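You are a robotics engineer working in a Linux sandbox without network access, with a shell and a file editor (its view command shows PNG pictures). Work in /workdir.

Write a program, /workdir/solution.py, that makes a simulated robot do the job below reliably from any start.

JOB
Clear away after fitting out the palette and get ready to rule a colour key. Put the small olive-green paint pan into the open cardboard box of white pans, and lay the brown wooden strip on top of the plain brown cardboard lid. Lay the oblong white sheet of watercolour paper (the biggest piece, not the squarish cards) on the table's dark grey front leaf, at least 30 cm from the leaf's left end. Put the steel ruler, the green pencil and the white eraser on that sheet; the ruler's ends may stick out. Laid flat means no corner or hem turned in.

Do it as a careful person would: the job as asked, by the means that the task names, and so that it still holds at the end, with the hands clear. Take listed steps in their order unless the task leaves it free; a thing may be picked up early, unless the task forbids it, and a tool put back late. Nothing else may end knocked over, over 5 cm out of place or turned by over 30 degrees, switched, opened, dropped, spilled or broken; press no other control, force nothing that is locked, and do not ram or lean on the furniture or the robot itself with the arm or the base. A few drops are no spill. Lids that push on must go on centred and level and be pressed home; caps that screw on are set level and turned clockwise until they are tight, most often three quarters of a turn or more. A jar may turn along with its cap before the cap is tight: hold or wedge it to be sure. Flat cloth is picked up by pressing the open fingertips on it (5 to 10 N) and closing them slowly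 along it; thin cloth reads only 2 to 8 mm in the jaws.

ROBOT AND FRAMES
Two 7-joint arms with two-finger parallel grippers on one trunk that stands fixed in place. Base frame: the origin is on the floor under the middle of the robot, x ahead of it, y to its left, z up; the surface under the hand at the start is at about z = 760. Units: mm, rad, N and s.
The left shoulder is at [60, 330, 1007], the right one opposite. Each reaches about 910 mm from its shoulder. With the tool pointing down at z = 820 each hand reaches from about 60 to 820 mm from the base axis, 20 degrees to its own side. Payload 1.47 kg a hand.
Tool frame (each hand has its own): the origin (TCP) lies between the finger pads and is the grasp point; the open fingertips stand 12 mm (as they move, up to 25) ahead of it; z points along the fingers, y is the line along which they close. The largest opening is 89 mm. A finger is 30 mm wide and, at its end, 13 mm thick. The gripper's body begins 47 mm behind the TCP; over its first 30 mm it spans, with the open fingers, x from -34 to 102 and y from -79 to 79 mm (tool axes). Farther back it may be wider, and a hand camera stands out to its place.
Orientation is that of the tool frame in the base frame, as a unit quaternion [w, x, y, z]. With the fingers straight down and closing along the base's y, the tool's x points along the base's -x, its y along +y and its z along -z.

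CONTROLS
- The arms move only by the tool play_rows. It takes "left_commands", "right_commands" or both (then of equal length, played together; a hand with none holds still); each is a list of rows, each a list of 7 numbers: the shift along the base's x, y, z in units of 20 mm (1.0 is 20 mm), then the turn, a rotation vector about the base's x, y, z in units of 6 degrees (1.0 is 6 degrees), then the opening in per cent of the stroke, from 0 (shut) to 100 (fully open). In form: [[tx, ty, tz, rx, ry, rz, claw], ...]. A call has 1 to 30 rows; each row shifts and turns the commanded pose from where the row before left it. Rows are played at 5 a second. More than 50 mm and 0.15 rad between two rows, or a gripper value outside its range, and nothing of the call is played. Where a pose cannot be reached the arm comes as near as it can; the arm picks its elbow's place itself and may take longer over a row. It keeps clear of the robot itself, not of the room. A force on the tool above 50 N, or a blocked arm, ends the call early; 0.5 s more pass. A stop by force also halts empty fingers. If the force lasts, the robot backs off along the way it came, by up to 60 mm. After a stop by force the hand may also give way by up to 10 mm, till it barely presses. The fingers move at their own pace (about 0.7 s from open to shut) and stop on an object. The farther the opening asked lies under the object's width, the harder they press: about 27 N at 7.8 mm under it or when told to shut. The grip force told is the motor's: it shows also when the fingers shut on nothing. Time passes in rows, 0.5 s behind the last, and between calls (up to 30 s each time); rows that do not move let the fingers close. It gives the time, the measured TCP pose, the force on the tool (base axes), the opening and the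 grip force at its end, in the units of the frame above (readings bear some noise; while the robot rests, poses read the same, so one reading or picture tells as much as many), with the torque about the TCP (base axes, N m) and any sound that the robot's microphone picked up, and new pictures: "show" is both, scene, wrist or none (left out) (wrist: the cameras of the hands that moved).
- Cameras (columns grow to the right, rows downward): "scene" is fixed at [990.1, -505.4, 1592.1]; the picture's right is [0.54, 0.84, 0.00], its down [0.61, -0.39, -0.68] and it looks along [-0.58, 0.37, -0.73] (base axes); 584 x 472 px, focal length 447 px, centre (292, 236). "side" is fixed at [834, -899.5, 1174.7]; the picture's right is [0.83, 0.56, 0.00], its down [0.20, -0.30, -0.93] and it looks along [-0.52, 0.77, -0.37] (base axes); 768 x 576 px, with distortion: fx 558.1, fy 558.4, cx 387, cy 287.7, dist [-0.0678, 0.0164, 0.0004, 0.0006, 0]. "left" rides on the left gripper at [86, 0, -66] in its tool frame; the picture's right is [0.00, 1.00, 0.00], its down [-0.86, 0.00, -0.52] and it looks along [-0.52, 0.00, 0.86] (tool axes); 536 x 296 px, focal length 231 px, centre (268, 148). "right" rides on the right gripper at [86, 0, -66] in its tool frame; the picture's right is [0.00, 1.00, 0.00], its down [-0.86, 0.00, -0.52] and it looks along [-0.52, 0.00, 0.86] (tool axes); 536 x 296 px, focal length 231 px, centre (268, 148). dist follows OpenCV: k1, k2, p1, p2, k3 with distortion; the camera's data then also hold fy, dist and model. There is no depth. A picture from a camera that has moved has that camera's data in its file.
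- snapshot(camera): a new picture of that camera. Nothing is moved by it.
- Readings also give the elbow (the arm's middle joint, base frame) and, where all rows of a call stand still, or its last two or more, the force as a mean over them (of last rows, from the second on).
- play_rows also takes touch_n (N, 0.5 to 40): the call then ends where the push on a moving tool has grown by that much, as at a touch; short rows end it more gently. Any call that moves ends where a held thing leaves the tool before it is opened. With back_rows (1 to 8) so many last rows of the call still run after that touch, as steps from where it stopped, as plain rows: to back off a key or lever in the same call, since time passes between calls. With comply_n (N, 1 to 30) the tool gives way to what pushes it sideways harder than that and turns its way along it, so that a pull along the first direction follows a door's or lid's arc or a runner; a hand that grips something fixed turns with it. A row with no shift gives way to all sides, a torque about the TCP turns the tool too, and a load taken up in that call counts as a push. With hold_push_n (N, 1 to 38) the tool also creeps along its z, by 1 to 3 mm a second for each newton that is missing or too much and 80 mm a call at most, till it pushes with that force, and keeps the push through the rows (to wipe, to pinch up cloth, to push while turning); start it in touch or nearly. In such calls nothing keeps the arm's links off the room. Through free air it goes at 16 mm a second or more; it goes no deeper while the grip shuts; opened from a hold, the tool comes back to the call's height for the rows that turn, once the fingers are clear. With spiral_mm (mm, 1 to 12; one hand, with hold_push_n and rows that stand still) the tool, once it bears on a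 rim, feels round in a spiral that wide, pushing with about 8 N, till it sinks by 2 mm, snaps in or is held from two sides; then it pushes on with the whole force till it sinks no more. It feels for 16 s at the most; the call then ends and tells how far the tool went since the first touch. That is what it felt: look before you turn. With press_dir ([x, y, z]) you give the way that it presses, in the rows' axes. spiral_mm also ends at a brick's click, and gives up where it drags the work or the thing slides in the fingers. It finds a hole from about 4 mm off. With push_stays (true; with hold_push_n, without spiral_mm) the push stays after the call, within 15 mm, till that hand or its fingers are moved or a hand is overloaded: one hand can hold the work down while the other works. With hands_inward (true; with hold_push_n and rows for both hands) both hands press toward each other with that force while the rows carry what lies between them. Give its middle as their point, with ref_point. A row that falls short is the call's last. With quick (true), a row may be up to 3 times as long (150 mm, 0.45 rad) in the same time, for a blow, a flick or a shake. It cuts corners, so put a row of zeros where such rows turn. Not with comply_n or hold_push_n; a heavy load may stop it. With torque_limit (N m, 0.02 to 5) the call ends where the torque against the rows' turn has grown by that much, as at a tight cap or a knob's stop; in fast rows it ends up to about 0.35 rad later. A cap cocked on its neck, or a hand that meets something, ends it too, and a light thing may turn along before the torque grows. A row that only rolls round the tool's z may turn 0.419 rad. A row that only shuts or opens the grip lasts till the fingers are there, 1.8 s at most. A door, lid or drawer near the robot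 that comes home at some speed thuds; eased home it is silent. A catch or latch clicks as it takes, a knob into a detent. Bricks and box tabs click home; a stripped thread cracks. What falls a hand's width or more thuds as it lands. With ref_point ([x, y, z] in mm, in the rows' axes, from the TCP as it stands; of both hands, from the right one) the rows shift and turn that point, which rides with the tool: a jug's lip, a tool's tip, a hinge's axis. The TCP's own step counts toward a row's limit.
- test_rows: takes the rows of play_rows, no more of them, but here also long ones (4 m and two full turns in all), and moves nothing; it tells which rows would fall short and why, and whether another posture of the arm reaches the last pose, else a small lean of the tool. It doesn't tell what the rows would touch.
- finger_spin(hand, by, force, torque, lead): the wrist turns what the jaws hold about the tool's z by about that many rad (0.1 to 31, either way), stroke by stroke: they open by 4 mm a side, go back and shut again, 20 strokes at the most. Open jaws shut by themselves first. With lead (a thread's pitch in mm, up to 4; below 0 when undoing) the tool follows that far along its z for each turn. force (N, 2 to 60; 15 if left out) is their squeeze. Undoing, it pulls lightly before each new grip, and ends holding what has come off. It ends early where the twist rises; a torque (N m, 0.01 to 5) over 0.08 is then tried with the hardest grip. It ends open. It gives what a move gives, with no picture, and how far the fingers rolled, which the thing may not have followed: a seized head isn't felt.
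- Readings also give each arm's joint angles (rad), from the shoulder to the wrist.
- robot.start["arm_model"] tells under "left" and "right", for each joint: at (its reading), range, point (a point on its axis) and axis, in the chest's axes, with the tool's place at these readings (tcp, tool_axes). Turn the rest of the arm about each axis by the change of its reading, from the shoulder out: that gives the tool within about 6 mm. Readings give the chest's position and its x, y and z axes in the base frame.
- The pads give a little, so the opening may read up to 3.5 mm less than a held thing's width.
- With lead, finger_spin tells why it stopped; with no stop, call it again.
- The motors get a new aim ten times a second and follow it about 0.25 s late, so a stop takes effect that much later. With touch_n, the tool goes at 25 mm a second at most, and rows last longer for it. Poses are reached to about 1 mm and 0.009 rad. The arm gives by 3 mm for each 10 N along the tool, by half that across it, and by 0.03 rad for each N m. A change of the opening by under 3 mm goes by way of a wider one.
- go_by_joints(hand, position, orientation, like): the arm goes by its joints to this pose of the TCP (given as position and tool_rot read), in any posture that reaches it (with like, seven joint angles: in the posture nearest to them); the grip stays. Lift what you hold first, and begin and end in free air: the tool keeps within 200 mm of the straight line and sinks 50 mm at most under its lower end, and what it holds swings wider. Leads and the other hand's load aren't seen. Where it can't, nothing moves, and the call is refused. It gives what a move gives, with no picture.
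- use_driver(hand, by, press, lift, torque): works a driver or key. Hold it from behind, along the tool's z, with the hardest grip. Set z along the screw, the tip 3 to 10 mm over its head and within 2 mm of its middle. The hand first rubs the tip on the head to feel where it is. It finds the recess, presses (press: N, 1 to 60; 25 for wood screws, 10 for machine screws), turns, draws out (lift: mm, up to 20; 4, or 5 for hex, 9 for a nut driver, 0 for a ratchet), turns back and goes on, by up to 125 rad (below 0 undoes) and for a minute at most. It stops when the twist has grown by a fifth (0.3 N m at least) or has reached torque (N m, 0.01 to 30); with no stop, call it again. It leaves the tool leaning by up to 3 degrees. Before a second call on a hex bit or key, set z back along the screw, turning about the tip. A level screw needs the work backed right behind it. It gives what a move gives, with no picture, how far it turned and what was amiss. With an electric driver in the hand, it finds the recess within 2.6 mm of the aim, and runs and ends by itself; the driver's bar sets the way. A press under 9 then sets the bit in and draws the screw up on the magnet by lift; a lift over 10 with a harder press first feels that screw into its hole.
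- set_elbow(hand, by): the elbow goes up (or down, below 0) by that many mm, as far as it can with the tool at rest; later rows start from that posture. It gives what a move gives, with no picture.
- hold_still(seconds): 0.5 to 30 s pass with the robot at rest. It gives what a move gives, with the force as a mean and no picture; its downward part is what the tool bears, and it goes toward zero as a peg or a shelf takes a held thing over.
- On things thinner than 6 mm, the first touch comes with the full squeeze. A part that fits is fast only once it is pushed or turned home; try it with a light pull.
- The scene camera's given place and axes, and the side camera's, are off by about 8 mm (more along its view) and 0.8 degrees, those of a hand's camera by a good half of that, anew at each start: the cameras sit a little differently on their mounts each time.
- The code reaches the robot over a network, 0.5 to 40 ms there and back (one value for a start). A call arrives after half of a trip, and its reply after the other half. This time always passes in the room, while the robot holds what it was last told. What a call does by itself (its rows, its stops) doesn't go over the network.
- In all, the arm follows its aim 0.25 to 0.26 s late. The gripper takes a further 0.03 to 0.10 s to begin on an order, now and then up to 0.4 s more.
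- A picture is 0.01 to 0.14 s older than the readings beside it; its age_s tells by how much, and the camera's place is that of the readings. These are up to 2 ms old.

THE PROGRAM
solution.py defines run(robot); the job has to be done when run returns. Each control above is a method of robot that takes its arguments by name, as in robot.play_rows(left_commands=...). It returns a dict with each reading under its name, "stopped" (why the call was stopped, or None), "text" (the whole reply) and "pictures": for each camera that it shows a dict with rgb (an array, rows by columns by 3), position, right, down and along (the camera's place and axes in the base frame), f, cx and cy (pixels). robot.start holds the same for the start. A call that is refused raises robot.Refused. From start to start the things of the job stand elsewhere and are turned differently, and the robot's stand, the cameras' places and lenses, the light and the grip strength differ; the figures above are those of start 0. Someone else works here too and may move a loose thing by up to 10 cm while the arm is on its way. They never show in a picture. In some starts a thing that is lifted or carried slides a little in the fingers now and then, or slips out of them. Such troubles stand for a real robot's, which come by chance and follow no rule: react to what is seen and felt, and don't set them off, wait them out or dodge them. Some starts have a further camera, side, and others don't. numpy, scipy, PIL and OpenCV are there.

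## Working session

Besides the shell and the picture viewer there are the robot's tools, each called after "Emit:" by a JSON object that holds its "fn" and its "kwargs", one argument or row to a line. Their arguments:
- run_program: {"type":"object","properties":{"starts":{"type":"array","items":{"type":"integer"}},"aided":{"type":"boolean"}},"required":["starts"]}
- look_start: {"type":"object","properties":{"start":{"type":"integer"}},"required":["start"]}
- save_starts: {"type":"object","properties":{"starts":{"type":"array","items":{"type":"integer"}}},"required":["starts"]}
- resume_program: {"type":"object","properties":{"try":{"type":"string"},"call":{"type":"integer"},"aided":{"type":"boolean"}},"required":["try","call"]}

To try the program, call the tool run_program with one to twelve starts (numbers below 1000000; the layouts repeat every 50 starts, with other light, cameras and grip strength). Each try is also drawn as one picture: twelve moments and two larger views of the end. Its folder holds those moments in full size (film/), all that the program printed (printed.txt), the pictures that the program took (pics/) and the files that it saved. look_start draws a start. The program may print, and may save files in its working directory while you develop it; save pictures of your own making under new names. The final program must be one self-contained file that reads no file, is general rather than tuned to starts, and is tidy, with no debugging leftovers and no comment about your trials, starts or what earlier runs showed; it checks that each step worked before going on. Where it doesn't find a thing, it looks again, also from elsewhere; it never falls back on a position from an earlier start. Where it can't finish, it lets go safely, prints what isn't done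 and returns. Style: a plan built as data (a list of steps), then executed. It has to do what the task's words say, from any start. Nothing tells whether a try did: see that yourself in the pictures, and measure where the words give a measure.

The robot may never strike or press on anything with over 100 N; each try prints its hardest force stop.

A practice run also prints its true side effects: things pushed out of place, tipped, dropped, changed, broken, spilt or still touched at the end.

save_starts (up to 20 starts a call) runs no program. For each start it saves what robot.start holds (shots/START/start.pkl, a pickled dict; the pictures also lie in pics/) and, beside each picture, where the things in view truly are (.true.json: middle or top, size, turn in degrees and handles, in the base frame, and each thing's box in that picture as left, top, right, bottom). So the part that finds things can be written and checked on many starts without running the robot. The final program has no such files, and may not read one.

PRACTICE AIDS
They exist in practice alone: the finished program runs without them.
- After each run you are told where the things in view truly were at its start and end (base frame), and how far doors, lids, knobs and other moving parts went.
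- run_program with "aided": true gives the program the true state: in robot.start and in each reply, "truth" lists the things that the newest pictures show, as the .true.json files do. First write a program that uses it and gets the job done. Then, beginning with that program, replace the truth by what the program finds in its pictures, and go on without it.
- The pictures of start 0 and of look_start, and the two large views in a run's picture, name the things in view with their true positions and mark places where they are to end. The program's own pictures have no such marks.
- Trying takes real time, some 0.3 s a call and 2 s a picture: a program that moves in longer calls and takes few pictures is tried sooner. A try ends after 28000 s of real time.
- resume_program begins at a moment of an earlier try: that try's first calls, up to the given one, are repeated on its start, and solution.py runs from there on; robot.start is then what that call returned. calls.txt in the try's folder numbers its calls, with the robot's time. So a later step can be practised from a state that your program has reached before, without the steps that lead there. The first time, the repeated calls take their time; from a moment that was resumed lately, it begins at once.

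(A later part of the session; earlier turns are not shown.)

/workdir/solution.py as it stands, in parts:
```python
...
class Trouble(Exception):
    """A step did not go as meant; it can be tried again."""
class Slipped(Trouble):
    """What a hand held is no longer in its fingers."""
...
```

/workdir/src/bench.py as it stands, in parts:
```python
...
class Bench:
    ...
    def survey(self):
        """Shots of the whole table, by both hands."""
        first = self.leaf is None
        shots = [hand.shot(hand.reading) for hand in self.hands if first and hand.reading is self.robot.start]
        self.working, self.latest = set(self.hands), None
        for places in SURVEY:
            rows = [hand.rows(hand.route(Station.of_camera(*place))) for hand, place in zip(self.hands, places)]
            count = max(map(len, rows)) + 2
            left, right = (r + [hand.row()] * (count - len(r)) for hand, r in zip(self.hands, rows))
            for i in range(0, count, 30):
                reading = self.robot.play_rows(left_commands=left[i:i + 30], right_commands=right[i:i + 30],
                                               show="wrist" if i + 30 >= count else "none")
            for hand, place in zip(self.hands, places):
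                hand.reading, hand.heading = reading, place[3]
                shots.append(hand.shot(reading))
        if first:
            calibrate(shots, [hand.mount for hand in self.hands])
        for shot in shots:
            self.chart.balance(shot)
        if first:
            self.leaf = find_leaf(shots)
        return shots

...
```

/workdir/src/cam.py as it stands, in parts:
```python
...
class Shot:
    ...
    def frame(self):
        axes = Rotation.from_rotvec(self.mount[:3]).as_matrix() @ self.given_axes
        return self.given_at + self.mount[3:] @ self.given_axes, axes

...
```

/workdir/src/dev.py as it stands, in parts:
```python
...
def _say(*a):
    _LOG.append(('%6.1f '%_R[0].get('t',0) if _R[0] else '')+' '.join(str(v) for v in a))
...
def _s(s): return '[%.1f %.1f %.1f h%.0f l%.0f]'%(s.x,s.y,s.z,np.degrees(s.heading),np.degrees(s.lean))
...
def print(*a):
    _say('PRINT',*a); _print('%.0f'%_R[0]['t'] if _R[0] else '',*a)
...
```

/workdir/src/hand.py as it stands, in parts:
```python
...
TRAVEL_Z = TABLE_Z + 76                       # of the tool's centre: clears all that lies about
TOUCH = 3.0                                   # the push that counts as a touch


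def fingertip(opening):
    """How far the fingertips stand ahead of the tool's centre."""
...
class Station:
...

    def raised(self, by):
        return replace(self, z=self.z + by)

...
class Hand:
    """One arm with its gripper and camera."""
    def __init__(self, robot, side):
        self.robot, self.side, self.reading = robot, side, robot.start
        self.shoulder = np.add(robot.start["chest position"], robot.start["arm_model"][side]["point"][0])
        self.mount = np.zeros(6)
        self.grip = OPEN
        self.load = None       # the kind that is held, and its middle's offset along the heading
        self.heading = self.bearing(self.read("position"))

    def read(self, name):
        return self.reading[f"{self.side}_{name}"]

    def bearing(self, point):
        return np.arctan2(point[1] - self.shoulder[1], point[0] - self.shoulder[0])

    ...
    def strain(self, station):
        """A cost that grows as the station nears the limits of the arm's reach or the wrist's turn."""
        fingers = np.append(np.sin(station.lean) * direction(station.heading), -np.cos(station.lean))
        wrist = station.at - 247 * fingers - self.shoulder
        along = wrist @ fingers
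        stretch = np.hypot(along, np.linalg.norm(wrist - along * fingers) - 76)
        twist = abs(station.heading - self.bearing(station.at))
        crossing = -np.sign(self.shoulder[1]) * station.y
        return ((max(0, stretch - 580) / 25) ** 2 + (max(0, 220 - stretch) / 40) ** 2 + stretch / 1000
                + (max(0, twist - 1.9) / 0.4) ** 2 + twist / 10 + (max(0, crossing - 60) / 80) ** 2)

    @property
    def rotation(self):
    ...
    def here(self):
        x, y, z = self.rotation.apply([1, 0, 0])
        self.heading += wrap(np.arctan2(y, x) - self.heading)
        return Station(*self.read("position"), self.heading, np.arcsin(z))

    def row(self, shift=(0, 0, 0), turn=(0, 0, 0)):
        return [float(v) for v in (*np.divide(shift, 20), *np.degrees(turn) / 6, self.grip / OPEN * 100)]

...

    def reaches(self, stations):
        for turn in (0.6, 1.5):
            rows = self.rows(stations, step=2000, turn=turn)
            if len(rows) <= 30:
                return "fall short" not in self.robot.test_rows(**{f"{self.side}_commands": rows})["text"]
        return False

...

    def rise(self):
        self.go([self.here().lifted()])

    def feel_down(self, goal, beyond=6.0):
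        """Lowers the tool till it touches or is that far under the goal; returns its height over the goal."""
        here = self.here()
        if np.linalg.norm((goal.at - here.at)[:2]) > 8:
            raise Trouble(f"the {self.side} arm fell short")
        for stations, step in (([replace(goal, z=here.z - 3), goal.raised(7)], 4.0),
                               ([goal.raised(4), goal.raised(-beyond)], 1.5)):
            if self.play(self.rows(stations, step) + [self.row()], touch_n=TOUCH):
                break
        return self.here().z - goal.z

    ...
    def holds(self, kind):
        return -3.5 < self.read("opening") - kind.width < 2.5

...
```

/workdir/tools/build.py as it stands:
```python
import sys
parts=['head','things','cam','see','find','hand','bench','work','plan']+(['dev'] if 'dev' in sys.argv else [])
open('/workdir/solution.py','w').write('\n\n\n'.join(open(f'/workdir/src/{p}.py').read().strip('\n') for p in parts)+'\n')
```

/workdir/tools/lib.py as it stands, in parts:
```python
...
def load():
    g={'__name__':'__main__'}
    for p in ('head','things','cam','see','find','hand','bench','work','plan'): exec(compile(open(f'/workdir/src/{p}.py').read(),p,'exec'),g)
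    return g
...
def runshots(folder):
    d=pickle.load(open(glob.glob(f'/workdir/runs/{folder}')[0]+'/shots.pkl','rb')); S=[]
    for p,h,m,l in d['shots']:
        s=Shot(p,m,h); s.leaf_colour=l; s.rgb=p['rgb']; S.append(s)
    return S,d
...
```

Emit:
{"fn": "run_program", "kwargs": {
  "starts": [102,103,104,105,108,109,110,111,112,113,114,115]
}}

```text
start 102: the program ran to its end; ended at 353 s after 208 calls; force stops 0; side effects: none; picture: runs/019_start102/film.png
truly, at the start (base frame, mm): full pan middle [480.0, -230.0, 765.0], turned 130.0 degrees; cardboard box middle [698.0, -369.0, 779.0], turned 146.0 degrees; wooden strip middle [700.0, -230.0, 767.0], turned 107.0 degrees; cardboard box lid middle [740.0, -80.0, 772.0], turned -90.0 degrees; watercolour paper sheet middle [745.0, 200.0, 760.0]; table front leaf top [441.0, -150.0, 760.0], turned -90.0 degrees; steel ruler middle [646.0, 222.0, 761.0], turned -84.0 degrees; pencil middle [525.0, 199.0, 764.0], turned -110.0 degrees; eraser middle [543.0, 309.0, 766.0], turned 176.0 degrees; full pan middle [691.0, -327.0, 789.0], turned -122.0 degrees; half pan middle [695.0, -315.0, 779.0], turned -124.0 degrees; full pan middle [688.0, -340.0, 779.0], turned 146.0 degrees; full pan middle [669.0, -365.0, 779.0], turned 146.0 degrees; full pan middle [650.0, -379.0, 769.0], turned 147.0 degrees; full pan middle [669.0, -350.0, 769.0], turned 145.0 degrees; half pan middle [712.0, -325.0, 779.0], turned -124.0 degrees
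truly, at the end (base frame, mm): full pan middle [682.0, -372.0, 789.0], turned 56.0 degrees; cardboard box middle [698.0, -369.0, 779.0], turned 146.0 degrees; wooden strip middle [740.0, -79.0, 787.0], turned -148.0 degrees; cardboard box lid middle [740.0, -80.0, 772.0], turned -90.0 degrees; watercolour paper sheet middle [443.0, 200.0, 760.0]; table front leaf top [441.0, -150.0, 760.0], turned -90.0 degrees; steel ruler middle [440.0, 200.0, 762.0], turned -91.0 degrees; pencil middle [479.0, 199.0, 764.0], turned 88.0 degrees; eraser middle [403.0, 199.0, 766.0], turned -91.0 degrees; sponge middle [656.0, 477.0, 776.0]; full pan middle [650.0, -379.0, 769.0], turned 147.0 degrees; full pan middle [669.0, -392.0, 769.0], turned 147.0 degrees; full pan middle [669.0, -365.0, 779.0], turned 146.0 degrees; full pan middle [687.0, -381.0, 779.0], turned 146.0 degrees; full pan middle [688.0, -405.0, 769.0], turned 148.0 degrees; full pan middle [669.0, -350.0, 769.0], turned 145.0 degrees
truly, parts that move: kitchen scale tare button slides from 0 (shut) to 2 (open) mm: -0 at the start, -0 to -0 on the way, -0 at the end; paper tin lid turns from 0 (shut) to 150 (open) degrees: -0 at the start, -0 to -0 on the way, -0 at the end
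353 All done.

start 103: the program ran to its end; ended at 357 s after 224 calls; force stops 0; side effects: none; picture: runs/019_start103/film.png
truly, at the start (base frame, mm): full pan middle [490.0, -289.0, 765.0], turned 29.0 degrees; cardboard box middle [684.0, -448.0, 779.0], turned 177.0 degrees; wooden strip middle [627.0, -122.0, 767.0], turned -82.0 degrees; cardboard box lid middle [740.0, -130.0, 772.0], turned -90.0 degrees; watercolour paper sheet middle [745.0, 150.0, 760.0]; table front leaf top [441.0, -200.0, 760.0], turned -90.0 degrees; steel ruler middle [632.0, 118.0, 762.0], turned -88.0 degrees; pencil middle [410.0, 9.0, 764.0], turned -52.0 degrees; eraser middle [462.0, 329.0, 766.0], turned 8.0 degrees; full pan middle [656.0, -416.0, 789.0], turned -90.0 degrees; full pan middle [650.0, -411.0, 769.0], turned 176.0 degrees; half pan middle [673.0, -403.0, 779.0], turned -92.0 degrees; full pan middle [661.0, -428.0, 779.0], turned 178.0 degrees
truly, at the end (base frame, mm): full pan middle [668.0, -458.0, 789.0], turned 88.0 degrees; cardboard box middle [684.0, -448.0, 779.0], turned 177.0 degrees; wooden strip middle [740.0, -131.0, 787.0], turned -148.0 degrees; cardboard box lid middle [740.0, -130.0, 772.0], turned -90.0 degrees; watercolour paper sheet middle [442.0, 223.0, 760.0]; table front leaf top [441.0, -200.0, 760.0], turned -90.0 degrees; steel ruler middle [442.0, 223.0, 762.0], turned -91.0 degrees; pencil middle [402.0, 222.0, 764.0], turned -91.0 degrees; eraser middle [481.0, 225.0, 766.0], turned -91.0 degrees; kitchen scale tare button middle [614.0, 495.0, 779.0], slid to -0.0 (shut 0.0, open 2.0); full pan middle [648.0, -482.0, 769.0], turned 179.0 degrees; full pan middle [657.0, -460.0, 779.0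], turned 178.0 degrees; full pan middle [656.0, -416.0, 789.0], turned -90.0 degrees; full pan middle [649.0, -447.0, 769.0], turned 176.0 degrees; full pan middle [661.0, -428.0, 779.0], turned 178.0 degrees; sponge middle [656.0, 427.0, 776.0]
truly, parts that move: kitchen scale tare button slides from 0 (shut) to 2 (open) mm: -0 at the start, -0 to -0 on the way, -0 at the end; paper tin lid turns from 0 (shut) to 150 (open) degrees: -0 at the start, -0 to -0 on the way, -0 at the end
102 wooden strip on the cardboard lid: the wooden strip slipped out of the fingers
357 All done.

start 104: the program ran to its end; ended at 308 s after 178 calls; force stops 0; side effects: none; picture: runs/019_start104/film.png
truly, at the start (base frame, mm): full pan middle [522.0, -160.0, 765.0], turned -172.0 degrees; cardboard box middle [675.0, -419.0, 779.0], turned 3.0 degrees; wooden strip middle [620.0, -159.0, 767.0], turned -3.0 degrees; cardboard box lid middle [670.0, -55.0, 772.0], turned -146.0 degrees; watercolour paper sheet middle [695.0, 200.0, 760.0]; table front leaf top [391.0, -150.0, 760.0], turned -90.0 degrees; steel ruler middle [539.0, 369.0, 761.0], turned 1.0 degrees; pencil middle [469.0, 7.0, 764.0], turned 50.0 degrees; eraser middle [326.0, 326.0, 766.0], turned 15.0 degrees; sponge middle [606.0, 477.0, 776.0]; full pan middle [637.0, -390.0, 779.0], turned 4.0 degrees; half pan middle [642.0, -403.0, 789.0], turned 88.0 degrees; full pan middle [640.0, -386.0, 769.0], turned 8.0 degrees; full pan middle [646.0, -423.0, 789.0], turned 96.0 degrees; full pan middle [640.0, -420.0, 779.0], turned 4.0 degrees; full pan middle [663.0, -385.0, 769.0], turned 6.0 degrees
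truly, at the end (base frame, mm): full pan middle [692.0, -400.0, 789.0], turned 93.0 degrees; cardboard box middle [675.0, -419.0, 779.0], turned 3.0 degrees; wooden strip middle [670.0, -54.0, 787.0], turned -16.0 degrees; cardboard box lid middle [670.0, -55.0, 772.0], turned -146.0 degrees; watercolour paper sheet middle [392.0, 200.0, 760.0]; table front leaf top [391.0, -150.0, 760.0], turned -90.0 degrees; steel ruler middle [392.0, 201.0, 762.0], turned -90.0 degrees; pencil middle [429.0, 202.0, 764.0], turned 90.0 degrees; eraser middle [354.0, 200.0, 766.0], turned 90.0 degrees; kitchen scale tare button middle [564.0, 545.0, 779.0], slid to -0.0 (shut 0.0, open 2.0); sponge middle [606.0, 477.0, 776.0]; full pan middle [646.0, -423.0, 789.0], turned 96.0 degrees; half pan middle [642.0, -403.0, 789.0], turned 88.0 degrees; full pan middle [640.0, -420.0, 779.0], turned 4.0 degrees; half pan middle [658.0, -442.0, 789.0], turned 5.0 degrees; full pan middle [637.0, -390.0, 779.0], turned 4.0 degrees
truly, parts that move: kitchen scale tare button slides from 0 (shut) to 2 (open) mm: -0 at the start, -0 to -0 on the way, -0 at the end; paper tin lid turns from 0 (shut) to 150 (open) degrees: -0 at the start, -0 to -0 on the way, -0 at the end
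308 All done.

start 105: the program ran to its end; ended at 342 s after 201 calls; force stops 0; side effects: none; picture: runs/019_start105/film.png
truly, at the start (base frame, mm): full pan middle [487.0, -346.0, 765.0], turned -17.0 degrees; cardboard box middle [647.0, -286.0, 779.0], turned -112.0 degrees; wooden strip middle [633.0, -144.0, 767.0], turned -100.0 degrees; cardboard box lid middle [740.0, -80.0, 772.0], turned -90.0 degrees; watercolour paper sheet middle [745.0, 200.0, 760.0]; table front leaf top [441.0, -150.0, 760.0], turned -90.0 degrees; steel ruler middle [601.0, 377.0, 761.0], turned 10.0 degrees; pencil middle [457.0, 67.0, 764.0], turned 22.0 degrees; eraser middle [324.0, 57.0, 766.0], turned 103.0 degrees; full pan middle [613.0, -258.0, 789.0], turned -20.0 degrees; half pan middle [600.0, -282.0, 779.0], turned -21.0 degrees; full pan middle [607.0, -302.0, 789.0], turned -19.0 degrees; half pan middle [634.0, -259.0, 789.0], turned -109.0 degrees; full pan middle [610.0, -283.0, 769.0], turned -113.0 degrees; full pan middle [601.0, -306.0, 769.0], turned -112.0 degrees; full pan middle [625.0, -242.0, 769.0], turned -111.0 degrees
truly, at the end (base frame, mm): full pan middle [656.0, -305.0, 789.0], turned -21.0 degrees; cardboard box middle [647.0, -286.0, 779.0], turned -112.0 degrees; wooden strip middle [741.0, -80.0, 787.0], turned -140.0 degrees; cardboard box lid middle [740.0, -80.0, 772.0], turned -90.0 degrees; watercolour paper sheet middle [442.0, 200.0, 760.0]; table front leaf top [441.0, -150.0, 760.0], turned -90.0 degrees; steel ruler middle [442.0, 198.0, 762.0], turned -90.0 degrees; pencil middle [403.0, 197.0, 764.0], turned -90.0 degrees; eraser middle [479.0, 202.0, 766.0], turned 90.0 degrees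; kitchen scale tare button middle [614.0, 545.0, 779.0], slid to -0.0 (shut 0.0, open 2.0); sponge middle [656.0, 477.0, 776.0]; full pan middle [607.0, -302.0, 789.0], turned -19.0 degrees; full pan middle [601.0, -306.0, 769.0], turned -112.0 degrees; half pan middle [600.0, -282.0, 779.0], turned -21.0 degrees; full pan middle [621.0, -302.0, 779.0], turned -111.0 degrees; full pan middle [634.0, -318.0, 769.0], turned -113.0 degrees
truly, parts that move: kitchen scale tare button slides from 0 (shut) to 2 (open) mm: -0 at the start, -0 to -0 on the way, -0 at the end; paper tin lid turns from 0 (shut) to 150 (open) degrees: -0 at the start, -0 to -0 on the way, -0 at the end
98 wooden strip on the cardboard lid: the fingers missed the wooden strip
342 All done.

start 108: the program ran to its end; ended at 357 s after 212 calls; force stops 0; side effects: none; picture: runs/019_start108/film.png
truly, at the start (base frame, mm): full pan middle [498.0, -487.0, 765.0], turned -71.0 degrees; cardboard box middle [708.0, -334.0, 779.0], turned -180.0 degrees; wooden strip middle [639.0, -94.0, 767.0], turned -89.0 degrees; cardboard box lid middle [734.0, -185.0, 772.0], turned -19.0 degrees; watercolour paper sheet middle [745.0, 150.0, 760.0]; table front leaf top [441.0, -200.0, 760.0], turned -90.0 degrees; steel ruler middle [610.0, 150.0, 761.0], turned -90.0 degrees; pencil middle [486.0, 306.0, 764.0], turned 56.0 degrees; eraser middle [551.0, 1.0, 766.0], turned 71.0 degrees; full pan middle [678.0, -303.0, 789.0], turned -87.0 degrees; half pan middle [675.0, -291.0, 779.0], turned -89.0 degrees; full pan middle [684.0, -315.0, 779.0], turned -179.0 degrees; full pan middle [682.0, -348.0, 779.0], turned -179.0 degrees; full pan middle [673.0, -335.0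, 769.0], turned 179.0 degrees; half pan middle [695.0, -289.0, 779.0], turned -89.0 degrees; full pan middle [674.0, -370.0, 769.0], turned -178.0 degrees
truly, at the end (base frame, mm): full pan middle [699.0, -341.0, 789.0], turned -89.0 degrees; cardboard box middle [708.0, -334.0, 779.0], turned -180.0 degrees; wooden strip middle [733.0, -185.0, 787.0], turned -149.0 degrees; cardboard box lid middle [734.0, -185.0, 772.0], turned -19.0 degrees; watercolour paper sheet middle [442.0, 150.0, 760.0]; table front leaf top [441.0, -200.0, 760.0], turned -90.0 degrees; steel ruler middle [440.0, 151.0, 762.0], turned -90.0 degrees; pencil middle [480.0, 150.0, 764.0], turned 90.0 degrees; eraser middle [402.0, 149.0, 766.0], turned 90.0 degrees; kitchen scale tare button middle [614.0, 495.0, 779.0], slid to -0.0 (shut 0.0, open 2.0); sponge middle [656.0, 427.0, 776.0]; full pan middle [674.0, -369.0, 769.0], turned -178.0 degrees; kitchen scale middle [700.0, 550.0, 769.0], turned -90.0 degrees; full pan middle [682.0, -348.0, 779.0], turned -179.0 degrees; full pan middle [673.0, -335.0, 769.0], turned 179.0 degrees; full pan middle [697.0, -369.0, 769.0], turned -178.0 degrees
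truly, parts that move: kitchen scale tare button slides from 0 (shut) to 2 (open) mm: -0 at the start, -0 to -0 on the way, -0 at the end; paper tin lid turns from 0 (shut) to 150 (open) degrees: -0 at the start, -0 to -0 on the way, -0 at the end
140 sheet on the front leaf: the ruler slipped out of the fingers
357 All done.

start 109: the program ran to its end; ended at 329 s after 195 calls; force stops 0; side effects: none; picture: runs/019_start109/film.png
truly, at the start (base frame, mm): full pan middle [447.0, -499.0, 765.0], turned -89.0 degrees; cardboard box middle [708.0, -333.0, 779.0], turned 66.0 degrees; wooden strip middle [684.0, -197.0, 767.0], turned 46.0 degrees; cardboard box lid middle [731.0, -55.0, 772.0], turned -110.0 degrees; watercolour paper sheet middle [745.0, 200.0, 760.0]; table front leaf top [441.0, -150.0, 760.0], turned -90.0 degrees; steel ruler middle [618.0, 213.0, 761.0], turned -74.0 degrees; pencil middle [477.0, 11.0, 764.0], turned -166.0 degrees; eraser middle [369.0, 282.0, 766.0], turned 13.0 degrees; full pan middle [664.0, -354.0, 779.0], turned 66.0 degrees; half pan middle [677.0, -355.0, 789.0], turned 149.0 degrees; full pan middle [662.0, -350.0, 769.0], turned 70.0 degrees; full pan middle [671.0, -329.0, 769.0], turned 68.0 degrees; full pan middle [685.0, -342.0, 779.0], turned 66.0 degrees; full pan middle [694.0, -324.0, 779.0], turned 66.0 degrees; full pan middle [681.0, -309.0, 769.0], turned 67.0 degrees
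truly, at the end (base frame, mm): full pan middle [699.0, -309.0, 789.0], turned -24.0 degrees; cardboard box middle [708.0, -333.0, 779.0], turned 66.0 degrees; wooden strip middle [731.0, -56.0, 787.0], turned 20.0 degrees; cardboard box lid middle [731.0, -55.0, 772.0], turned -110.0 degrees; watercolour paper sheet middle [440.0, 226.0, 760.0]; table front leaf top [441.0, -150.0, 760.0], turned -90.0 degrees; steel ruler middle [440.0, 225.0, 762.0], turned -90.0 degrees; pencil middle [402.0, 224.0, 764.0], turned -90.0 degrees; eraser middle [477.0, 229.0, 766.0], turned 90.0 degrees; sponge middle [656.0, 477.0, 776.0]; full pan middle [664.0, -354.0, 779.0], turned 66.0 degrees; half pan middle [677.0, -355.0, 789.0], turned 149.0 degrees; full pan middle [662.0, -350.0, 769.0], turned 70.0 degrees; full pan middle [696.0, -362.0, 789.0], turned 158.0 degrees; full pan middle [671.0, -329.0, 769.0], turned 68.0 degrees; full pan middle [685.0, -342.0, 779.0], turned 66.0 degrees
truly, parts that move: kitchen scale tare button slides from 0 (shut) to 2 (open) mm: -0 at the start, -0 to -0 on the way, -0 at the end; paper tin lid turns from 0 (shut) to 150 (open) degrees: -0 at the start, -0 to -0 on the way, -0 at the end
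329 All done.

start 110: the program ran to its end; ended at 356 s after 210 calls; force stops 0; side effects: none; picture: runs/019_start110/film.png
truly, at the start (base frame, mm): full pan middle [500.0, -518.0, 765.0], turned 43.0 degrees; cardboard box middle [723.0, -306.0, 779.0], turned 0.0 degrees; wooden strip middle [600.0, -173.0, 767.0], turned 83.0 degrees; cardboard box lid middle [719.0, -49.0, 772.0], turned -49.0 degrees; watercolour paper sheet middle [745.0, 200.0, 760.0]; table front leaf top [441.0, -150.0, 760.0], turned -90.0 degrees; steel ruler middle [654.0, 242.0, 761.0], turned 87.0 degrees; pencil middle [456.0, 434.0, 764.0], turned -77.0 degrees; eraser middle [432.0, 137.0, 766.0], turned 168.0 degrees; half pan middle [690.0, -287.0, 789.0], turned 84.0 degrees; full pan middle [692.0, -308.0, 789.0], turned 93.0 degrees; full pan middle [706.0, -289.0, 779.0], turned 1.0 degrees; half pan middle [702.0, -328.0, 789.0], turned 2.0 degrees; full pan middle [711.0, -271.0, 769.0], turned 2.0 degrees; half pan middle [704.0, -320.0, 779.0], turned 1.0 degrees; full pan middle [725.0, -290.0, 779.0], turned 1.0 degrees
truly, at the end (base frame, mm): full pan middle [743.0, -291.0, 789.0], turned 90.0 degrees; cardboard box middle [723.0, -306.0, 779.0], turned 0.0 degrees; wooden strip middle [719.0, -49.0, 787.0], turned 9.0 degrees; cardboard box lid middle [719.0, -49.0, 772.0], turned -49.0 degrees; watercolour paper sheet middle [442.0, 199.0, 760.0]; table front leaf top [441.0, -150.0, 760.0], turned -90.0 degrees; steel ruler middle [443.0, 199.0, 762.0], turned 88.0 degrees; pencil middle [403.0, 200.0, 764.0], turned -92.0 degrees; eraser middle [477.0, 199.0, 766.0], turned 88.0 degrees; sponge middle [656.0, 477.0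, 776.0]; kitchen scale middle [700.0, 600.0, 769.0], turned -90.0 degrees; full pan middle [709.0, -348.0, 789.0], turned 92.0 degrees; half pan middle [702.0, -328.0, 789.0], turned 2.0 degrees; full pan middle [692.0, -308.0, 789.0], turned 92.0 degrees; half pan middle [690.0, -287.0, 789.0], turned 84.0 degrees; half pan middle [704.0, -320.0, 779.0], turned 1.0 degrees
truly, parts that move: kitchen scale tare button slides from 0 (shut) to 2 (open) mm: -0 at the start, -0 to -0 on the way, -0 at the end; paper tin lid turns from 0 (shut) to 150 (open) degrees: -0 at the start, -0 to -0 on the way, -0 at the end
356 All done.

start 111: the program ran to its end; ended at 343 s after 210 calls; force stops 0; side effects: none; picture: runs/019_start111/film.png
truly, at the start (base frame, mm): full pan middle [614.0, -514.0, 765.0], turned 132.0 degrees; cardboard box middle [749.0, -414.0, 779.0], turned -92.0 degrees; wooden strip middle [685.0, -100.0, 767.0], turned -90.0 degrees; cardboard box lid middle [722.0, -231.0, 772.0], turned 80.0 degrees; watercolour paper sheet middle [795.0, 200.0, 760.0]; table front leaf top [491.0, -150.0, 760.0], turned -90.0 degrees; steel ruler middle [631.0, 339.0, 761.0], turned 171.0 degrees; pencil middle [433.0, 82.0, 764.0], turned 110.0 degrees; eraser middle [381.0, 355.0, 766.0], turned 48.0 degrees; full pan middle [708.0, -399.0, 789.0], turned 0.0 degrees
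truly, at the end (base frame, mm): full pan middle [765.0, -431.0, 789.0], turned 88.0 degrees; cardboard box middle [749.0, -414.0, 779.0], turned -92.0 degrees; wooden strip middle [724.0, -231.0, 787.0], turned -150.0 degrees; cardboard box lid middle [722.0, -231.0, 772.0], turned 80.0 degrees; watercolour paper sheet middle [493.0, 249.0, 760.0]; table front leaf top [491.0, -150.0, 760.0], turned -90.0 degrees; steel ruler middle [493.0, 250.0, 762.0], turned 88.0 degrees; pencil middle [536.0, 251.0, 764.0], turned 89.0 degrees; eraser middle [455.0, 249.0, 766.0], turned 90.0 degrees; kitchen scale tare button middle [664.0, 545.0, 779.0], slid to -0.0 (shut 0.0, open 2.0); sponge middle [706.0, 477.0, 776.0]; half pan middle [704.0, -426.0, 779.0], turned -1.0 degrees; full pan middle [717.0, -443.0, 789.0], turned 1.0 degrees; full pan middle [708.0, -399.0, 789.0], turned 0.0 degrees; full pan middle [705.0, -401.0, 779.0], turned -1.0 degrees; full pan middle [713.0, -448.0, 769.0], turned -93.0 degrees
truly, parts that move: kitchen scale tare button slides from 0 (shut) to 2 (open) mm: -0 at the start, -0 to -0 on the way, -0 at the end; paper tin lid turns from 0 (shut) to 150 (open) degrees: -0 at the start, -0 to -0 on the way, -0 at the end
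189 ruler on the sheet: the ruler slipped out of the fingers
275 eraser on the sheet: the eraser slipped out of the fingers
343 All done.

start 112: the program ran to its end; ended at 369 s after 224 calls; force stops 0; side effects: none; picture: runs/019_start112/film.png
truly, at the start (base frame, mm): full pan middle [512.0, -17.0, 765.0], turned 34.0 degrees; cardboard box middle [698.0, -195.0, 779.0], turned -148.0 degrees; wooden strip middle [699.0, -11.0, 767.0], turned 103.0 degrees; cardboard box lid middle [790.0, -30.0, 772.0], turned -90.0 degrees; watercolour paper sheet middle [795.0, 250.0, 760.0]; table front leaf top [491.0, -100.0, 760.0], turned -90.0 degrees; steel ruler middle [644.0, 212.0, 761.0], turned -100.0 degrees; pencil middle [488.0, 467.0, 764.0], turned 43.0 degrees; eraser middle [509.0, 347.0, 766.0], turned -44.0 degrees; full pan middle [657.0, -184.0, 789.0], turned -56.0 degrees; half pan middle [663.0, -164.0, 779.0], turned -58.0 degrees; full pan middle [668.0, -192.0, 779.0], turned -148.0 degrees; full pan middle [688.0, -152.0, 789.0], turned -57.0 degrees; full pan middle [690.0, -181.0, 779.0], turned -147.0 degrees; full pan middle [669.0, -213.0, 769.0], turned -149.0 degrees; half pan middle [704.0, -165.0, 789.0], turned -146.0 degrees
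truly, at the end (base frame, mm): full pan middle [695.0, -209.0, 789.0], turned -58.0 degrees; cardboard box middle [698.0, -195.0, 779.0], turned -148.0 degrees; wooden strip middle [788.0, -30.0, 787.0], turned 140.0 degrees; cardboard box lid middle [790.0, -30.0, 772.0], turned -90.0 degrees; watercolour paper sheet middle [492.0, 251.0, 760.0]; table front leaf top [491.0, -100.0, 760.0], turned -90.0 degrees; steel ruler middle [491.0, 250.0, 762.0], turned -89.0 degrees; pencil middle [529.0, 250.0, 764.0], turned -89.0 degrees; eraser middle [452.0, 249.0, 766.0], turned -89.0 degrees; kitchen scale tare button middle [664.0, 595.0, 779.0], slid to -0.0 (shut 0.0, open 2.0); sponge middle [706.0, 527.0, 776.0]
truly, parts that move: kitchen scale tare button slides from 0 (shut) to 2 (open) mm: -0 at the start, -0 to -0 on the way, -0 at the end; paper tin lid turns from 0 (shut) to 150 (open) degrees: -0 at the start, -0 to -0 on the way, -0 at the end
237 ruler on the sheet: the ruler slipped out of the fingers
369 All done.

start 113: the program ran to its end; ended at 321 s after 193 calls; force stops 0; side effects: none; picture: runs/019_start113/film.png
truly, at the start (base frame, mm): full pan middle [587.0, -179.0, 765.0], turned 64.0 degrees; cardboard box middle [761.0, -309.0, 779.0], turned -5.0 degrees; wooden strip middle [685.0, -84.0, 767.0], turned -106.0 degrees; cardboard box lid middle [790.0, -80.0, 772.0], turned -90.0 degrees; watercolour paper sheet middle [795.0, 200.0, 760.0]; table front leaf top [491.0, -150.0, 760.0], turned -90.0 degrees; steel ruler middle [660.0, 200.0, 761.0], turned -90.0 degrees; pencil middle [543.0, 101.0, 764.0], turned 172.0 degrees; eraser middle [402.0, 77.0, 766.0], turned 66.0 degrees
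truly, at the end (base frame, mm): full pan middle [776.0, -294.0, 789.0], turned 86.0 degrees; cardboard box middle [761.0, -309.0, 779.0], turned -4.0 degrees; wooden strip middle [791.0, -80.0, 787.0], turned -149.0 degrees; cardboard box lid middle [790.0, -80.0, 772.0], turned -90.0 degrees; watercolour paper sheet middle [491.0, 226.0, 760.0]; table front leaf top [491.0, -150.0, 760.0], turned -90.0 degrees; steel ruler middle [492.0, 226.0, 762.0], turned -90.0 degrees; pencil middle [455.0, 227.0, 764.0], turned 90.0 degrees; eraser middle [530.0, 227.0, 766.0], turned 90.0 degrees; kitchen scale tare button middle [664.0, 545.0, 779.0], slid to -0.0 (shut 0.0, open 2.0); sponge middle [706.0, 477.0, 776.0]
truly, parts that move: kitchen scale tare button slides from 0 (shut) to 2 (open) mm: -0 at the start, -0 to -0 on the way, -0 at the end; paper tin lid turns from 0 (shut) to 150 (open) degrees: -0 at the start, -0 to -0 on the way, -0 at the end
320 All done.

start 114: the program ran to its end; ended at 455 s after 289 calls; force stops 0; side effects: none; picture: runs/019_start114/film.png
truly, at the start (base frame, mm): full pan middle [479.0, -231.0, 765.0], turned -17.0 degrees; cardboard box middle [676.0, -169.0, 779.0], turned -104.0 degrees; wooden strip middle [585.0, -50.0, 767.0], turned -90.0 degrees; cardboard box lid middle [690.0, -30.0, 772.0], turned -90.0 degrees; watercolour paper sheet middle [695.0, 250.0, 760.0]; table front leaf top [391.0, -100.0, 760.0], turned -90.0 degrees; steel ruler middle [578.0, 316.0, 761.0], turned -87.0 degrees; pencil middle [471.0, 283.0, 764.0], turned 77.0 degrees; eraser middle [290.0, 255.0, 766.0], turned 123.0 degrees; full pan middle [639.0, -145.0, 789.0], turned -13.0 degrees; half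 pan middle [629.0, -171.0, 779.0], turned -14.0 degrees; half pan middle [626.0, -190.0, 779.0], turned -14.0 degrees; full pan middle [639.0, -190.0, 789.0], turned -12.0 degrees; full pan middle [636.0, -147.0, 779.0], turned -14.0 degrees; full pan middle [633.0, -195.0, 769.0], turned -105.0 degrees; half pan middle [660.0, -144.0, 789.0], turned -102.0 degrees
truly, at the end (base frame, mm): full pan middle [687.0, -186.0, 789.0], turned -14.0 degrees; cardboard box middle [676.0, -169.0, 779.0], turned -104.0 degrees; wooden strip middle [693.0, -30.0, 787.0], turned -140.0 degrees; cardboard box lid middle [690.0, -30.0, 772.0], turned -90.0 degrees; watercolour paper sheet middle [392.0, 249.0, 760.0]; table front leaf top [391.0, -100.0, 760.0], turned -90.0 degrees; steel ruler middle [393.0, 247.0, 762.0], turned -90.0 degrees; pencil middle [355.0, 251.0, 764.0], turned 90.0 degrees; eraser middle [431.0, 224.0, 766.0], turned 90.0 degrees; sponge middle [606.0, 527.0, 776.0]; kitchen scale middle [650.0, 650.0, 769.0], turned -90.0 degrees; paint tube middle [700.0, -474.0, 769.0], turned -87.0 degrees
truly, parts that move: kitchen scale tare button slides from 0 (shut) to 2 (open) mm: -0 at the start, -0 to -0 on the way, -0 at the end; mixing flap turns from 0 (shut) to 184 (open) degrees: 184 at the start, 184 to 184 on the way, 184 at the end; paper tin lid turns from 0 (shut) to 150 (open) degrees: -0 at the start, -0 to -0 on the way, -0 at the end
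162 sheet on the front leaf: the pencil slipped out of the fingers
307 eraser on the sheet: the left arm fell short
324 eraser on the sheet: the left arm fell short
340 eraser on the sheet: the left arm fell short
455 All done.

start 115: the program ran to its end; ended at 323 s after 189 calls; force stops 0; side effects: none; picture: runs/019_start115/film.png
truly, at the start (base frame, mm): full pan middle [555.0, -154.0, 765.0], turned 92.0 degrees; cardboard box middle [760.0, -370.0, 779.0], turned 171.0 degrees; wooden strip middle [670.0, -179.0, 767.0], turned 78.0 degrees; cardboard box lid middle [788.0, -153.0, 772.0], turned -6.0 degrees; watercolour paper sheet middle [795.0, 150.0, 760.0]; table front leaf top [491.0, -200.0, 760.0], turned -90.0 degrees; steel ruler middle [660.0, 150.0, 761.0], turned -90.0 degrees; pencil middle [571.0, 230.0, 764.0], turned -82.0 degrees; eraser middle [390.0, 301.0, 766.0], turned -22.0 degrees
truly, at the end (base frame, mm): full pan middle [745.0, -383.0, 789.0], turned 82.0 degrees; cardboard box middle [760.0, -370.0, 779.0], turned 171.0 degrees; wooden strip middle [788.0, -154.0, 787.0], turned 44.0 degrees; cardboard box lid middle [788.0, -153.0, 772.0], turned -6.0 degrees; watercolour paper sheet middle [489.0, 150.0, 760.0]; table front leaf top [491.0, -200.0, 760.0], turned -90.0 degrees; steel ruler middle [488.0, 149.0, 762.0], turned -90.0 degrees; pencil middle [525.0, 149.0, 764.0], turned -90.0 degrees; eraser middle [449.0, 123.0, 766.0], turned -91.0 degrees; kitchen scale tare button middle [664.0, 495.0, 779.0], slid to -0.0 (shut 0.0, open 2.0); sponge middle [706.0, 427.0, 776.0]; full pan middle [732.0, -380.0, 779.0], turned 172.0 degrees; kitchen scale middle [750.0, 550.0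, 769.0], turned -90.0 degrees
truly, parts that move: kitchen scale tare button slides from 0 (shut) to 2 (open) mm: -0 at the start, -0 to -0 on the way, -0 at the end; paper tin lid turns from 0 (shut) to 150 (open) degrees: -0 at the start, -0 to -0 on the way, -0 at the end
323 All done.
```

```bash
cd /workdir; awk '$1>283 && $1<385' runs/019_start114/log.txt | grep -v outline | cut -c1-190; grep -n "fall short\|short" runs/019_start114/calls.txt | cut -c1-400 | head
```

```text
 284.1     play l 4  [354.1 250.3 835.8 h90 l0] o14.6/14 ff0 fz0.7 
 287.6 sight ruler #54 0.8s 0.70(394.8 249.1 89.6° z760) 0.70(394.7 249.1 89.6° z760)
 290.2 sight sheet #55 0.6s 0.59(394.0 249.3 89.3° z760) 0.58(393.8 249.3 89.2° z760)
 290.2 sight pencil #55 0.2s 0.75(356.2 250.3 90.1° z760) 0.75(356.0 250.2 90.2° z760)
 292.9 sight ruler #56 0.7s 0.67(394.3 248.0 89.5° z760) 0.67(394.2 249.1 89.5° z760)
 296.0 sight pencil #57 0.2s 0.76(356.4 249.9 89.9° z760) 0.76(356.5 250.1 89.9° z760)
 298.1 sight sheet #58 0.5s 0.60(394.6 249.8 89.3° z760) 0.60(394.6 249.7 89.3° z760)
 301.0 sight eraser #59 0.5s 0.85(291.3 255.1 122.8° z760) 0.85(292.3 256.1 123.1° z760)
 301.0   unreachable
 301.0 transfer eraser left open 36 off -17 [300.5 240.8 784.5 h-57 l0] [432.4 232.4 785.0 h-91 l0] (432.6 249.4 89.3° z760) 0.0s
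 304.5     play l 22  [287.7 223.2 836.1 h22 l17] o36.3/36 ff0 fz-0.3 
 305.3     play l 1  [287.8 223.2 836.1 h22 l17] o36.3/36 ff0 fz-0.3 
 306.4     play l 3  [287.7 223.2 836.1 h22 l17] o43.1/43 ff0 fz-0.9 
 307.3     play l 2  [287.8 223.2 836.1 h22 l17] o43.1/43 ff0 fz0.8 
 307.3 PRINT eraser on the sheet: the left arm fell short
 309.5 sight ruler #61 0.7s 0.69(394.7 247.8 89.6° z760) 0.69(394.9 247.9 89.5° z760)
 312.6 sight pencil #62 0.3s 0.78(356.0 249.9 89.9° z760) 0.78(355.8 249.8 89.9° z760)
 314.7 sight sheet #63 0.5s 0.59(394.3 250.0 89.3° z760) 0.59(394.3 250.0 89.3° z760)
 317.7 sight eraser #64 0.6s 0.84(291.8 256.1 122.8° z760) 0.84(291.7 256.0 123.4° z760)
 317.7 transfer eraser left open 36 off -13 [298.8 245.2 784.5 h-57 l0] [432.1 236.6 785.0 h-91 l0] (432.3 249.6 89.3° z760) 0.0s
 321.1     play l 22  [287.1 223.3 835.0 h22 l17] o35.5/36 ff0 fz-0.6 
 321.9     play l 1  [287.2 223.2 835.0 h22 l17] o35.5/36 ff0 fz0.9 
 323.2     play l 3  [287.2 223.2 835.1 h22 l17] o42.7/42 ff0 fz0.2 
 324.3     play l 3  [287.2 223.3 836.5 h23 l16] o42.7/42 ff0 fz0.1 
 324.3 PRINT eraser on the sheet: the left arm fell short
 326.4 sight ruler #66 0.8s 0.70(394.1 248.9 89.4° z760) 0.69(393.8 248.8 89.5° z760)
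 329.7 sight pencil #67 0.3s 0.78(356.3 249.6 89.9° z760) 0.77(356.5 249.7 89.9° z760)
 331.7 sight sheet #68 0.5s 0.60(394.3 248.7 89.2° z760) 0.60(394.3 248.7 89.2° z760)
 334.6 sight eraser #69 0.4s 0.83(291.8 256.1 122.8° z760) 0.83(292.0 256.0 123.4° z760)
 334.6 transfer eraser left open 36 off -13 [298.8 245.2 784.5 h-57 l0] [432.1 235.1 785.0 h-91 l0] (432.3 248.1 89.2° z760) 0.0s
 337.4     play l 22  [285.4 223.7 835.0 h26 l17] o36.5/36 ff0 fz0.3 
 338.1     play l 1  [285.7 223.5 835.2 h26 l17] o36.5/36 ff0 fz-0.3 
 339.5     play l 3  [285.7 223.7 836.2 h26 l17] o43.0/44 ff0 fz0.7 
 340.4     play l 2  [285.7 223.7 836.2 h26 l17] o43.0/44 ff0 fz-0.8 
 340.4 PRINT eraser on the sheet: the left arm fell short
 343.4     play l 11  [380.1 499.0 1019.4 h0 l10] o43.0/44 ff0 fz-0.6 
 346.6 sight box of pans #71 0.5s 0.53(677.3 -169.2 -13.5° z760) 0.52(677.4 -169.3 166.5° z760)
 348.9 sight cardboard lid #72 0.3s 0.67(692.3 -30.4 0.0° z760) 0.67(692.1 -30.3 0.0° z760)
 355.8 sight sheet #73 0.5s 0.60(394.3 250.0 89.5° z760) 0.60(394.3 250.0 89.5° z760)
 358.1 sight ruler #74 0.8s 0.67(394.7 247.0 89.5° z760) 0.67(394.5 249.8 89.5° z760)
 361.3 sight pencil #75 0.3s 0.78(355.9 250.1 90.1° z760) 0.78(355.7 250.1 90.1° z760)
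 364.8 sight wooden strip #76 0.2s 0.78(693.8 -28.9 39.8° z780) 0.78(693.7 -29.1 40.0° z780)
 368.5 sight eraser #77 0.6s 0.86(292.1 256.1 123.4° z760) 0.86(290.8 255.1 122.8° z760)
 375.6 sight olive pan #78 0.2s 0.65(689.2 -187.8 76.8° z784) 0.65(689.2 -187.8 76.4° z784)
 375.6 level 784.0
 381.4 sight ruler #79 0.7s 0.70(393.8 249.4 89.2° z760) 0.69(394.8 247.4 89.3° z760)
```

```bash
cd /workdir; ls runs/019_start114; grep -n -E " 30[0-9]\.[0-9]" runs/019_start114/calls.txt | cut -c1-600 | head -8; awk '$1>381 && $1<410' runs/019_start114/log.txt | grep -v outline | cut -c1-150|head -12; python3 - <<'E'
import sys; sys.path.insert(0,'tools')
from lib import *
S,d=runshots('019_start114')
for n in (58,59,60,64,65,69,70,77,82,83):
    at,ax=S[n].frame(); r=ax[0]; print(n,at, 'heading %.0f'%(np.degrees(np.arctan2(r[1],r[0]))+90))
E
grep -h -B3 "fell short" runs/013_start3/log.txt runs/014_start5[79]/log.txt | grep "play l [0-9][0-9]\|PRINT" | cut -c1-120
```

```text
calls.txt
film
film.png
log.txt
pics
printed.txt
shots.pkl
solution.py
182:182 301.0 s play_rows
183:183 301.0 s snapshot
184:184 301.6 s test_rows
185:185 301.7 s test_rows
186:186 304.5 s play_rows
187:187 304.5 s snapshot
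188:188 305.3 s play_rows
189:189 306.4 s play_rows
 381.4 sight ruler #79 0.7s 0.70(393.8 249.4 89.2° z760) 0.69(394.8 247.4 89.3° z760)
 385.1 sight pencil #80 0.3s 0.75(356.2 249.8 89.9° z760) 0.75(356.1 249.9 89.9° z760)
 387.0 sight sheet #81 0.4s 0.60(393.7 249.0 89.9° z760) 0.60(393.7 249.1 89.9° z760)
 390.0 sight eraser #82 0.5s 0.84(291.8 256.1 123.9° z760) 0.83(290.3 255.1 121.7° z760)
 390.0 transfer eraser left open 36 off -13 [299.1 245.3 784.5 h-56 l0] [431.6 210.9 785.0 h-90 l0] (431.7 223.9 89.9° z760) 0.0s
 394.1     play l 13  [299.3 245.5 818.6 h-56 l-0] o35.5/36 ff0 fz0.3 
 396.4     play l 9 {'touch_n': 3.0} [299.6 244.9 791.3 h-56 l0] o35.5/36 ff0 fz-0.1 
 398.4     play l 10 {'touch_n': 3.0} [299.1 245.3 785.1 h-56 l0] o35.5/36 ff0 fz0.7 stopped in row 7 (left hand): the force on the tool changed by as
 398.4   touch 0.6
 399.1     play l 1  [298.2 245.9 787.0 h-56 l0] o35.5/36 ff0 fz0.6 
 401.0     play l 3  [298.3 245.9 787.0 h-56 l0] o21.9/14 ff20 fz0.0 
 403.3     play l 9  [432.3 212.4 809.5 h-90 l-0] o21.9/14 ff20 fz-0.5 
58 [ 393.93  247.09 1030.94] heading 33
59 [294.98 253.15 933.15] heading 74
60 [347.65 245.32 934.8 ] heading 22
64 [292.86 252.86 933.56] heading 74
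65 [347.36 245.16 934.08] heading 22
69 [293.84 253.89 932.55] heading 74
70 [343.04 249.35 934.48] heading 26
77 [294.94 253.4  931.34] heading 74
82 [290.84 260.03 932.54] heading 251
83 [347.14 170.54 895.37] heading -56
 151.5 PRINT sheet on the front leaf: the left arm fell short
 188.3 PRINT sheet on the front leaf: the left arm fell short
 183.6 PRINT sheet on the front leaf: the left arm fell short
 221.3 PRINT sheet on the front leaf: the left arm fell short
 259.6 PRINT sheet on the front leaf: the left arm fell short
```

```bash
cd /workdir; for f in $(grep -l "strip slipped\|pan slipped" runs/01[3-9]_*/log.txt); do echo $f; grep -B7 -A14 "strip slipped\|pan slipped" $f | grep "transfer\|sight wooden\|sight olive\|stopped\|leaves\|left the\|PRINT" | grep -v "as much as" | cut -c1-170; done
```

```text
runs/014_start59/log.txt
  71.6     play r 15  [605.4 -377.9 834.4 h41 l-0] o10.7/11 ff0 fz-0.6 stopped in row 11 (right hand): the held thing left the tool; the commanded pose is now th
  74.7 PRINT olive pan in the box of pans: the olive pan slipped out of the fingers
  79.4 sight olive pan #17 0.2s
  82.0 sight olive pan #18 0.4s 0.64(504.5 -456.7 14.9° z760) 0.64(504.7 -456.7 15.3° z760)
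  84.9 sight olive pan #19 0.3s 0.69(503.2 -456.7 14.1° z760) 0.69(503.2 -456.7 14.1° z760)
  91.6 transfer olive pan right open 33 off 0 [503.2 -456.7 784.7 h14 l0] [700.1 -309.7 808.7 h66 l0] (700.1 -309.7 246.2° z784) 0.1s
runs/017_start71/log.txt
  99.2     play r 14  [675.6 -132.2 836.1 h66 l11] o7.5/7 ff0 fz0.2 stopped in row 8 (right hand): the held thing left the tool; the commanded pose is now the
 102.2 PRINT wooden strip on the cardboard lid: the wooden strip slipped out of the fingers
 105.8 sight wooden strip #22 0.2s 0.36(642.5 -157.0 92.5° z780) 0.22(642.2 -144.1 88.2° z780)
 107.6 sight wooden strip #23 0.2s 0.88(636.8 -151.9 90.2° z760) 0.88(636.8 -151.9 90.2° z760)
 107.6 transfer wooden strip right open 28 off -0 [636.8 -151.9 787.5 h90 l11] [732.4 -101.6 807.5 h31 l11] (732.4 -101.6 210.9° z780) 0.2s
runs/018_start106/log.txt
  97.2     play r 12  [715.3 -142.1 836.1 h73 l17] o6.3/7 ff0 fz1.1 stopped in row 8 (right hand): the held thing left the tool; the commanded pose is now the
 100.1 PRINT wooden strip on the cardboard lid: the wooden strip slipped out of the fingers
 104.3 sight wooden strip #22 0.2s 0.90(704.0 -58.0 96.0° z760) 0.90(704.0 -58.0 96.0° z760)
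 106.3 sight wooden strip #23 0.2s 0.90(704.4 -59.0 95.7° z760) 0.90(704.4 -59.0 95.6° z760)
 106.3 transfer wooden strip right open 29 off -0 [704.4 -59.0 788.3 h96 l17] [726.8 -231.4 808.3 h47 l17] (726.8 -231.4 47.4° z780) 0.2s
runs/019_start103/log.txt
  99.3     play r 15  [678.4 -127.7 835.9 h67 l11] o7.2/7 ff0 fz-0.2 stopped in row 9 (right hand): the held thing left the tool; the commanded pose is now the
 102.3 PRINT wooden strip on the cardboard lid: the wooden strip slipped out of the fingers
 106.0 sight wooden strip #22 0.2s 0.84(633.7 -123.3 94.2° z760) 0.84(633.9 -123.3 94.1° z760)
 108.0 sight wooden strip #23 0.2s 0.89(634.6 -123.8 94.2° z760) 0.89(634.5 -123.8 94.2° z760)
 108.0 transfer wooden strip right open 29 off -0 [634.6 -123.8 787.5 h94 l11] [740.6 -131.1 807.5 h32 l11] (740.6 -131.1 31.5° z780) 0.2s
```

```bash
cd /workdir; python3 - <<'E'
p='src/hand.py'; s=open(p).read()
s=s.replace('''        self.heading = self.bearing(self.read("position"))
''','''        self.heading = self.bearing(self.read("position"))
        self.unreached = []    # stations of which the arm fell short
''')
s=s.replace('''        crossing = -np.sign(self.shoulder[1]) * station.y
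        return ((max(0, stretch - 580) / 25) ** 2 + (max(0, 220 - stretch) / 40) ** 2 + stretch / 1000
                + (max(0, twist - 1.9) / 0.4) ** 2 + twist / 10 + (max(0, crossing - 60) / 80) ** 2)
''','''        crossing = -np.sign(self.shoulder[1]) * station.y
        failures = sum(station.near(other, 60, 0.8) for other in self.unreached)
        return ((max(0, stretch - 580) / 25) ** 2 + (max(0, 220 - stretch) / 40) ** 2 + stretch / 1000
                + (max(0, twist - 1.9) / 0.4) ** 2 + twist / 10 + (max(0, crossing - 60) / 80) ** 2 + 3 * failures)
''')
s=s.replace('''    def raised(self, by):
''','''    def near(self, other, distance, turn):
        """Whether the two stations, seen from above, differ by less than that distance and turn."""
        return np.hypot(self.x - other.x, self.y - other.y) < distance and abs(self.heading - other.heading) < turn

    def raised(self, by):
''')
a=s.index("    def reaches(self"); b=s.index("    def rise(self")
s=s[:a]+'''    def send(self, control, rows, **options):
        try:
            return control(**{f"{self.side}_commands": rows}, **options)
        except self.robot.Refused as refusal:
            raise Trouble(f"the {self.side} arm refused a move: {refusal}") from refusal

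    def reaches(self, stations):
        for turn in (0.6, 1.5):
            rows = self.rows(stations, step=2000, turn=turn)
            if len(rows) <= MAX_ROWS:
                return "fall short" not in self.send(self.robot.test_rows, rows)["text"]
        return False

    def play(self, rows, **options):
        """Plays the rows; returns why they were stopped, if they were."""
        for first in range(0, len(rows), MAX_ROWS):
            part = rows[first:first + MAX_ROWS]
            self.reading = self.send(self.robot.play_rows, part, **options)
            if self.reading["stopped"]:
                break
            self.heading += sum(np.radians(row[5] * 6) for row in part)
        self.here()
        if self.load and not self.holds(self.load[0]):
            kind, self.load = self.load[0], None
            raise Slipped(f"the {kind.name} slipped out of the fingers")
        return self.reading["stopped"]

    def go(self, stations):
        pace = (30.0, 0.11) if self.load else (40.0, 0.13)
        stopped = self.play(self.rows(stations, *pace) + [self.row()] * 2)
        if not self.here().near(stations[-1], *ARRIVED):
            self.unreached.append(stations[-1])
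        if stopped:
            raise Trouble(f"the {self.side} arm was stopped: {stopped}")

'''+s[b:]
s=s.replace("        if np.linalg.norm((goal.at - here.at)[:2]) > 8:\n","        if not here.near(goal, *ARRIVED):\n")
s=s.replace('''TOUCH = 3.0                                   # the push that counts as a touch
''','''TOUCH = 3.0                                   # the push that counts as a touch
ARRIVED = (8.0, 0.12)                         # the distance and turn within which a station is reached
MAX_ROWS = 30                                 # in one call
''')
open(p,'w').write(s)
p='src/bench.py'; s=open(p).read()
s=s.replace('''            for i in range(0, count, 30):
                reading = self.robot.play_rows(left_commands=left[i:i + 30], right_commands=right[i:i + 30],
                                               show="wrist" if i + 30 >= count else "none")
''','''            for start in range(0, count, MAX_ROWS):
                part = slice(start, start + MAX_ROWS)
                reading = self.robot.play_rows(left_commands=left[part], right_commands=right[part],
                                               show="wrist" if part.stop >= count else "none")
''')
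open(p,'w').write(s)
p='src/dev.py'; s=open(p).read()
s+='''_go=Hand.go
def _g(self,st):
    n=len(self.unreached)
    try: return _go(self,st)
    finally:
        if len(self.unreached)>n: _say('UNREACHED',self.side,_s(st[-1]),_s(self.here()))
Hand.go=_g
'''
open(p,'w').write(s)
E
python3 tools/build.py dev; python3 -c "import ast;ast.parse(open('solution.py').read())"; awk 'length>120{print FILENAME": "FNR}' src/{head,things,cam,see,find,hand,bench,work,plan}.py
```

```text
(no output)
```

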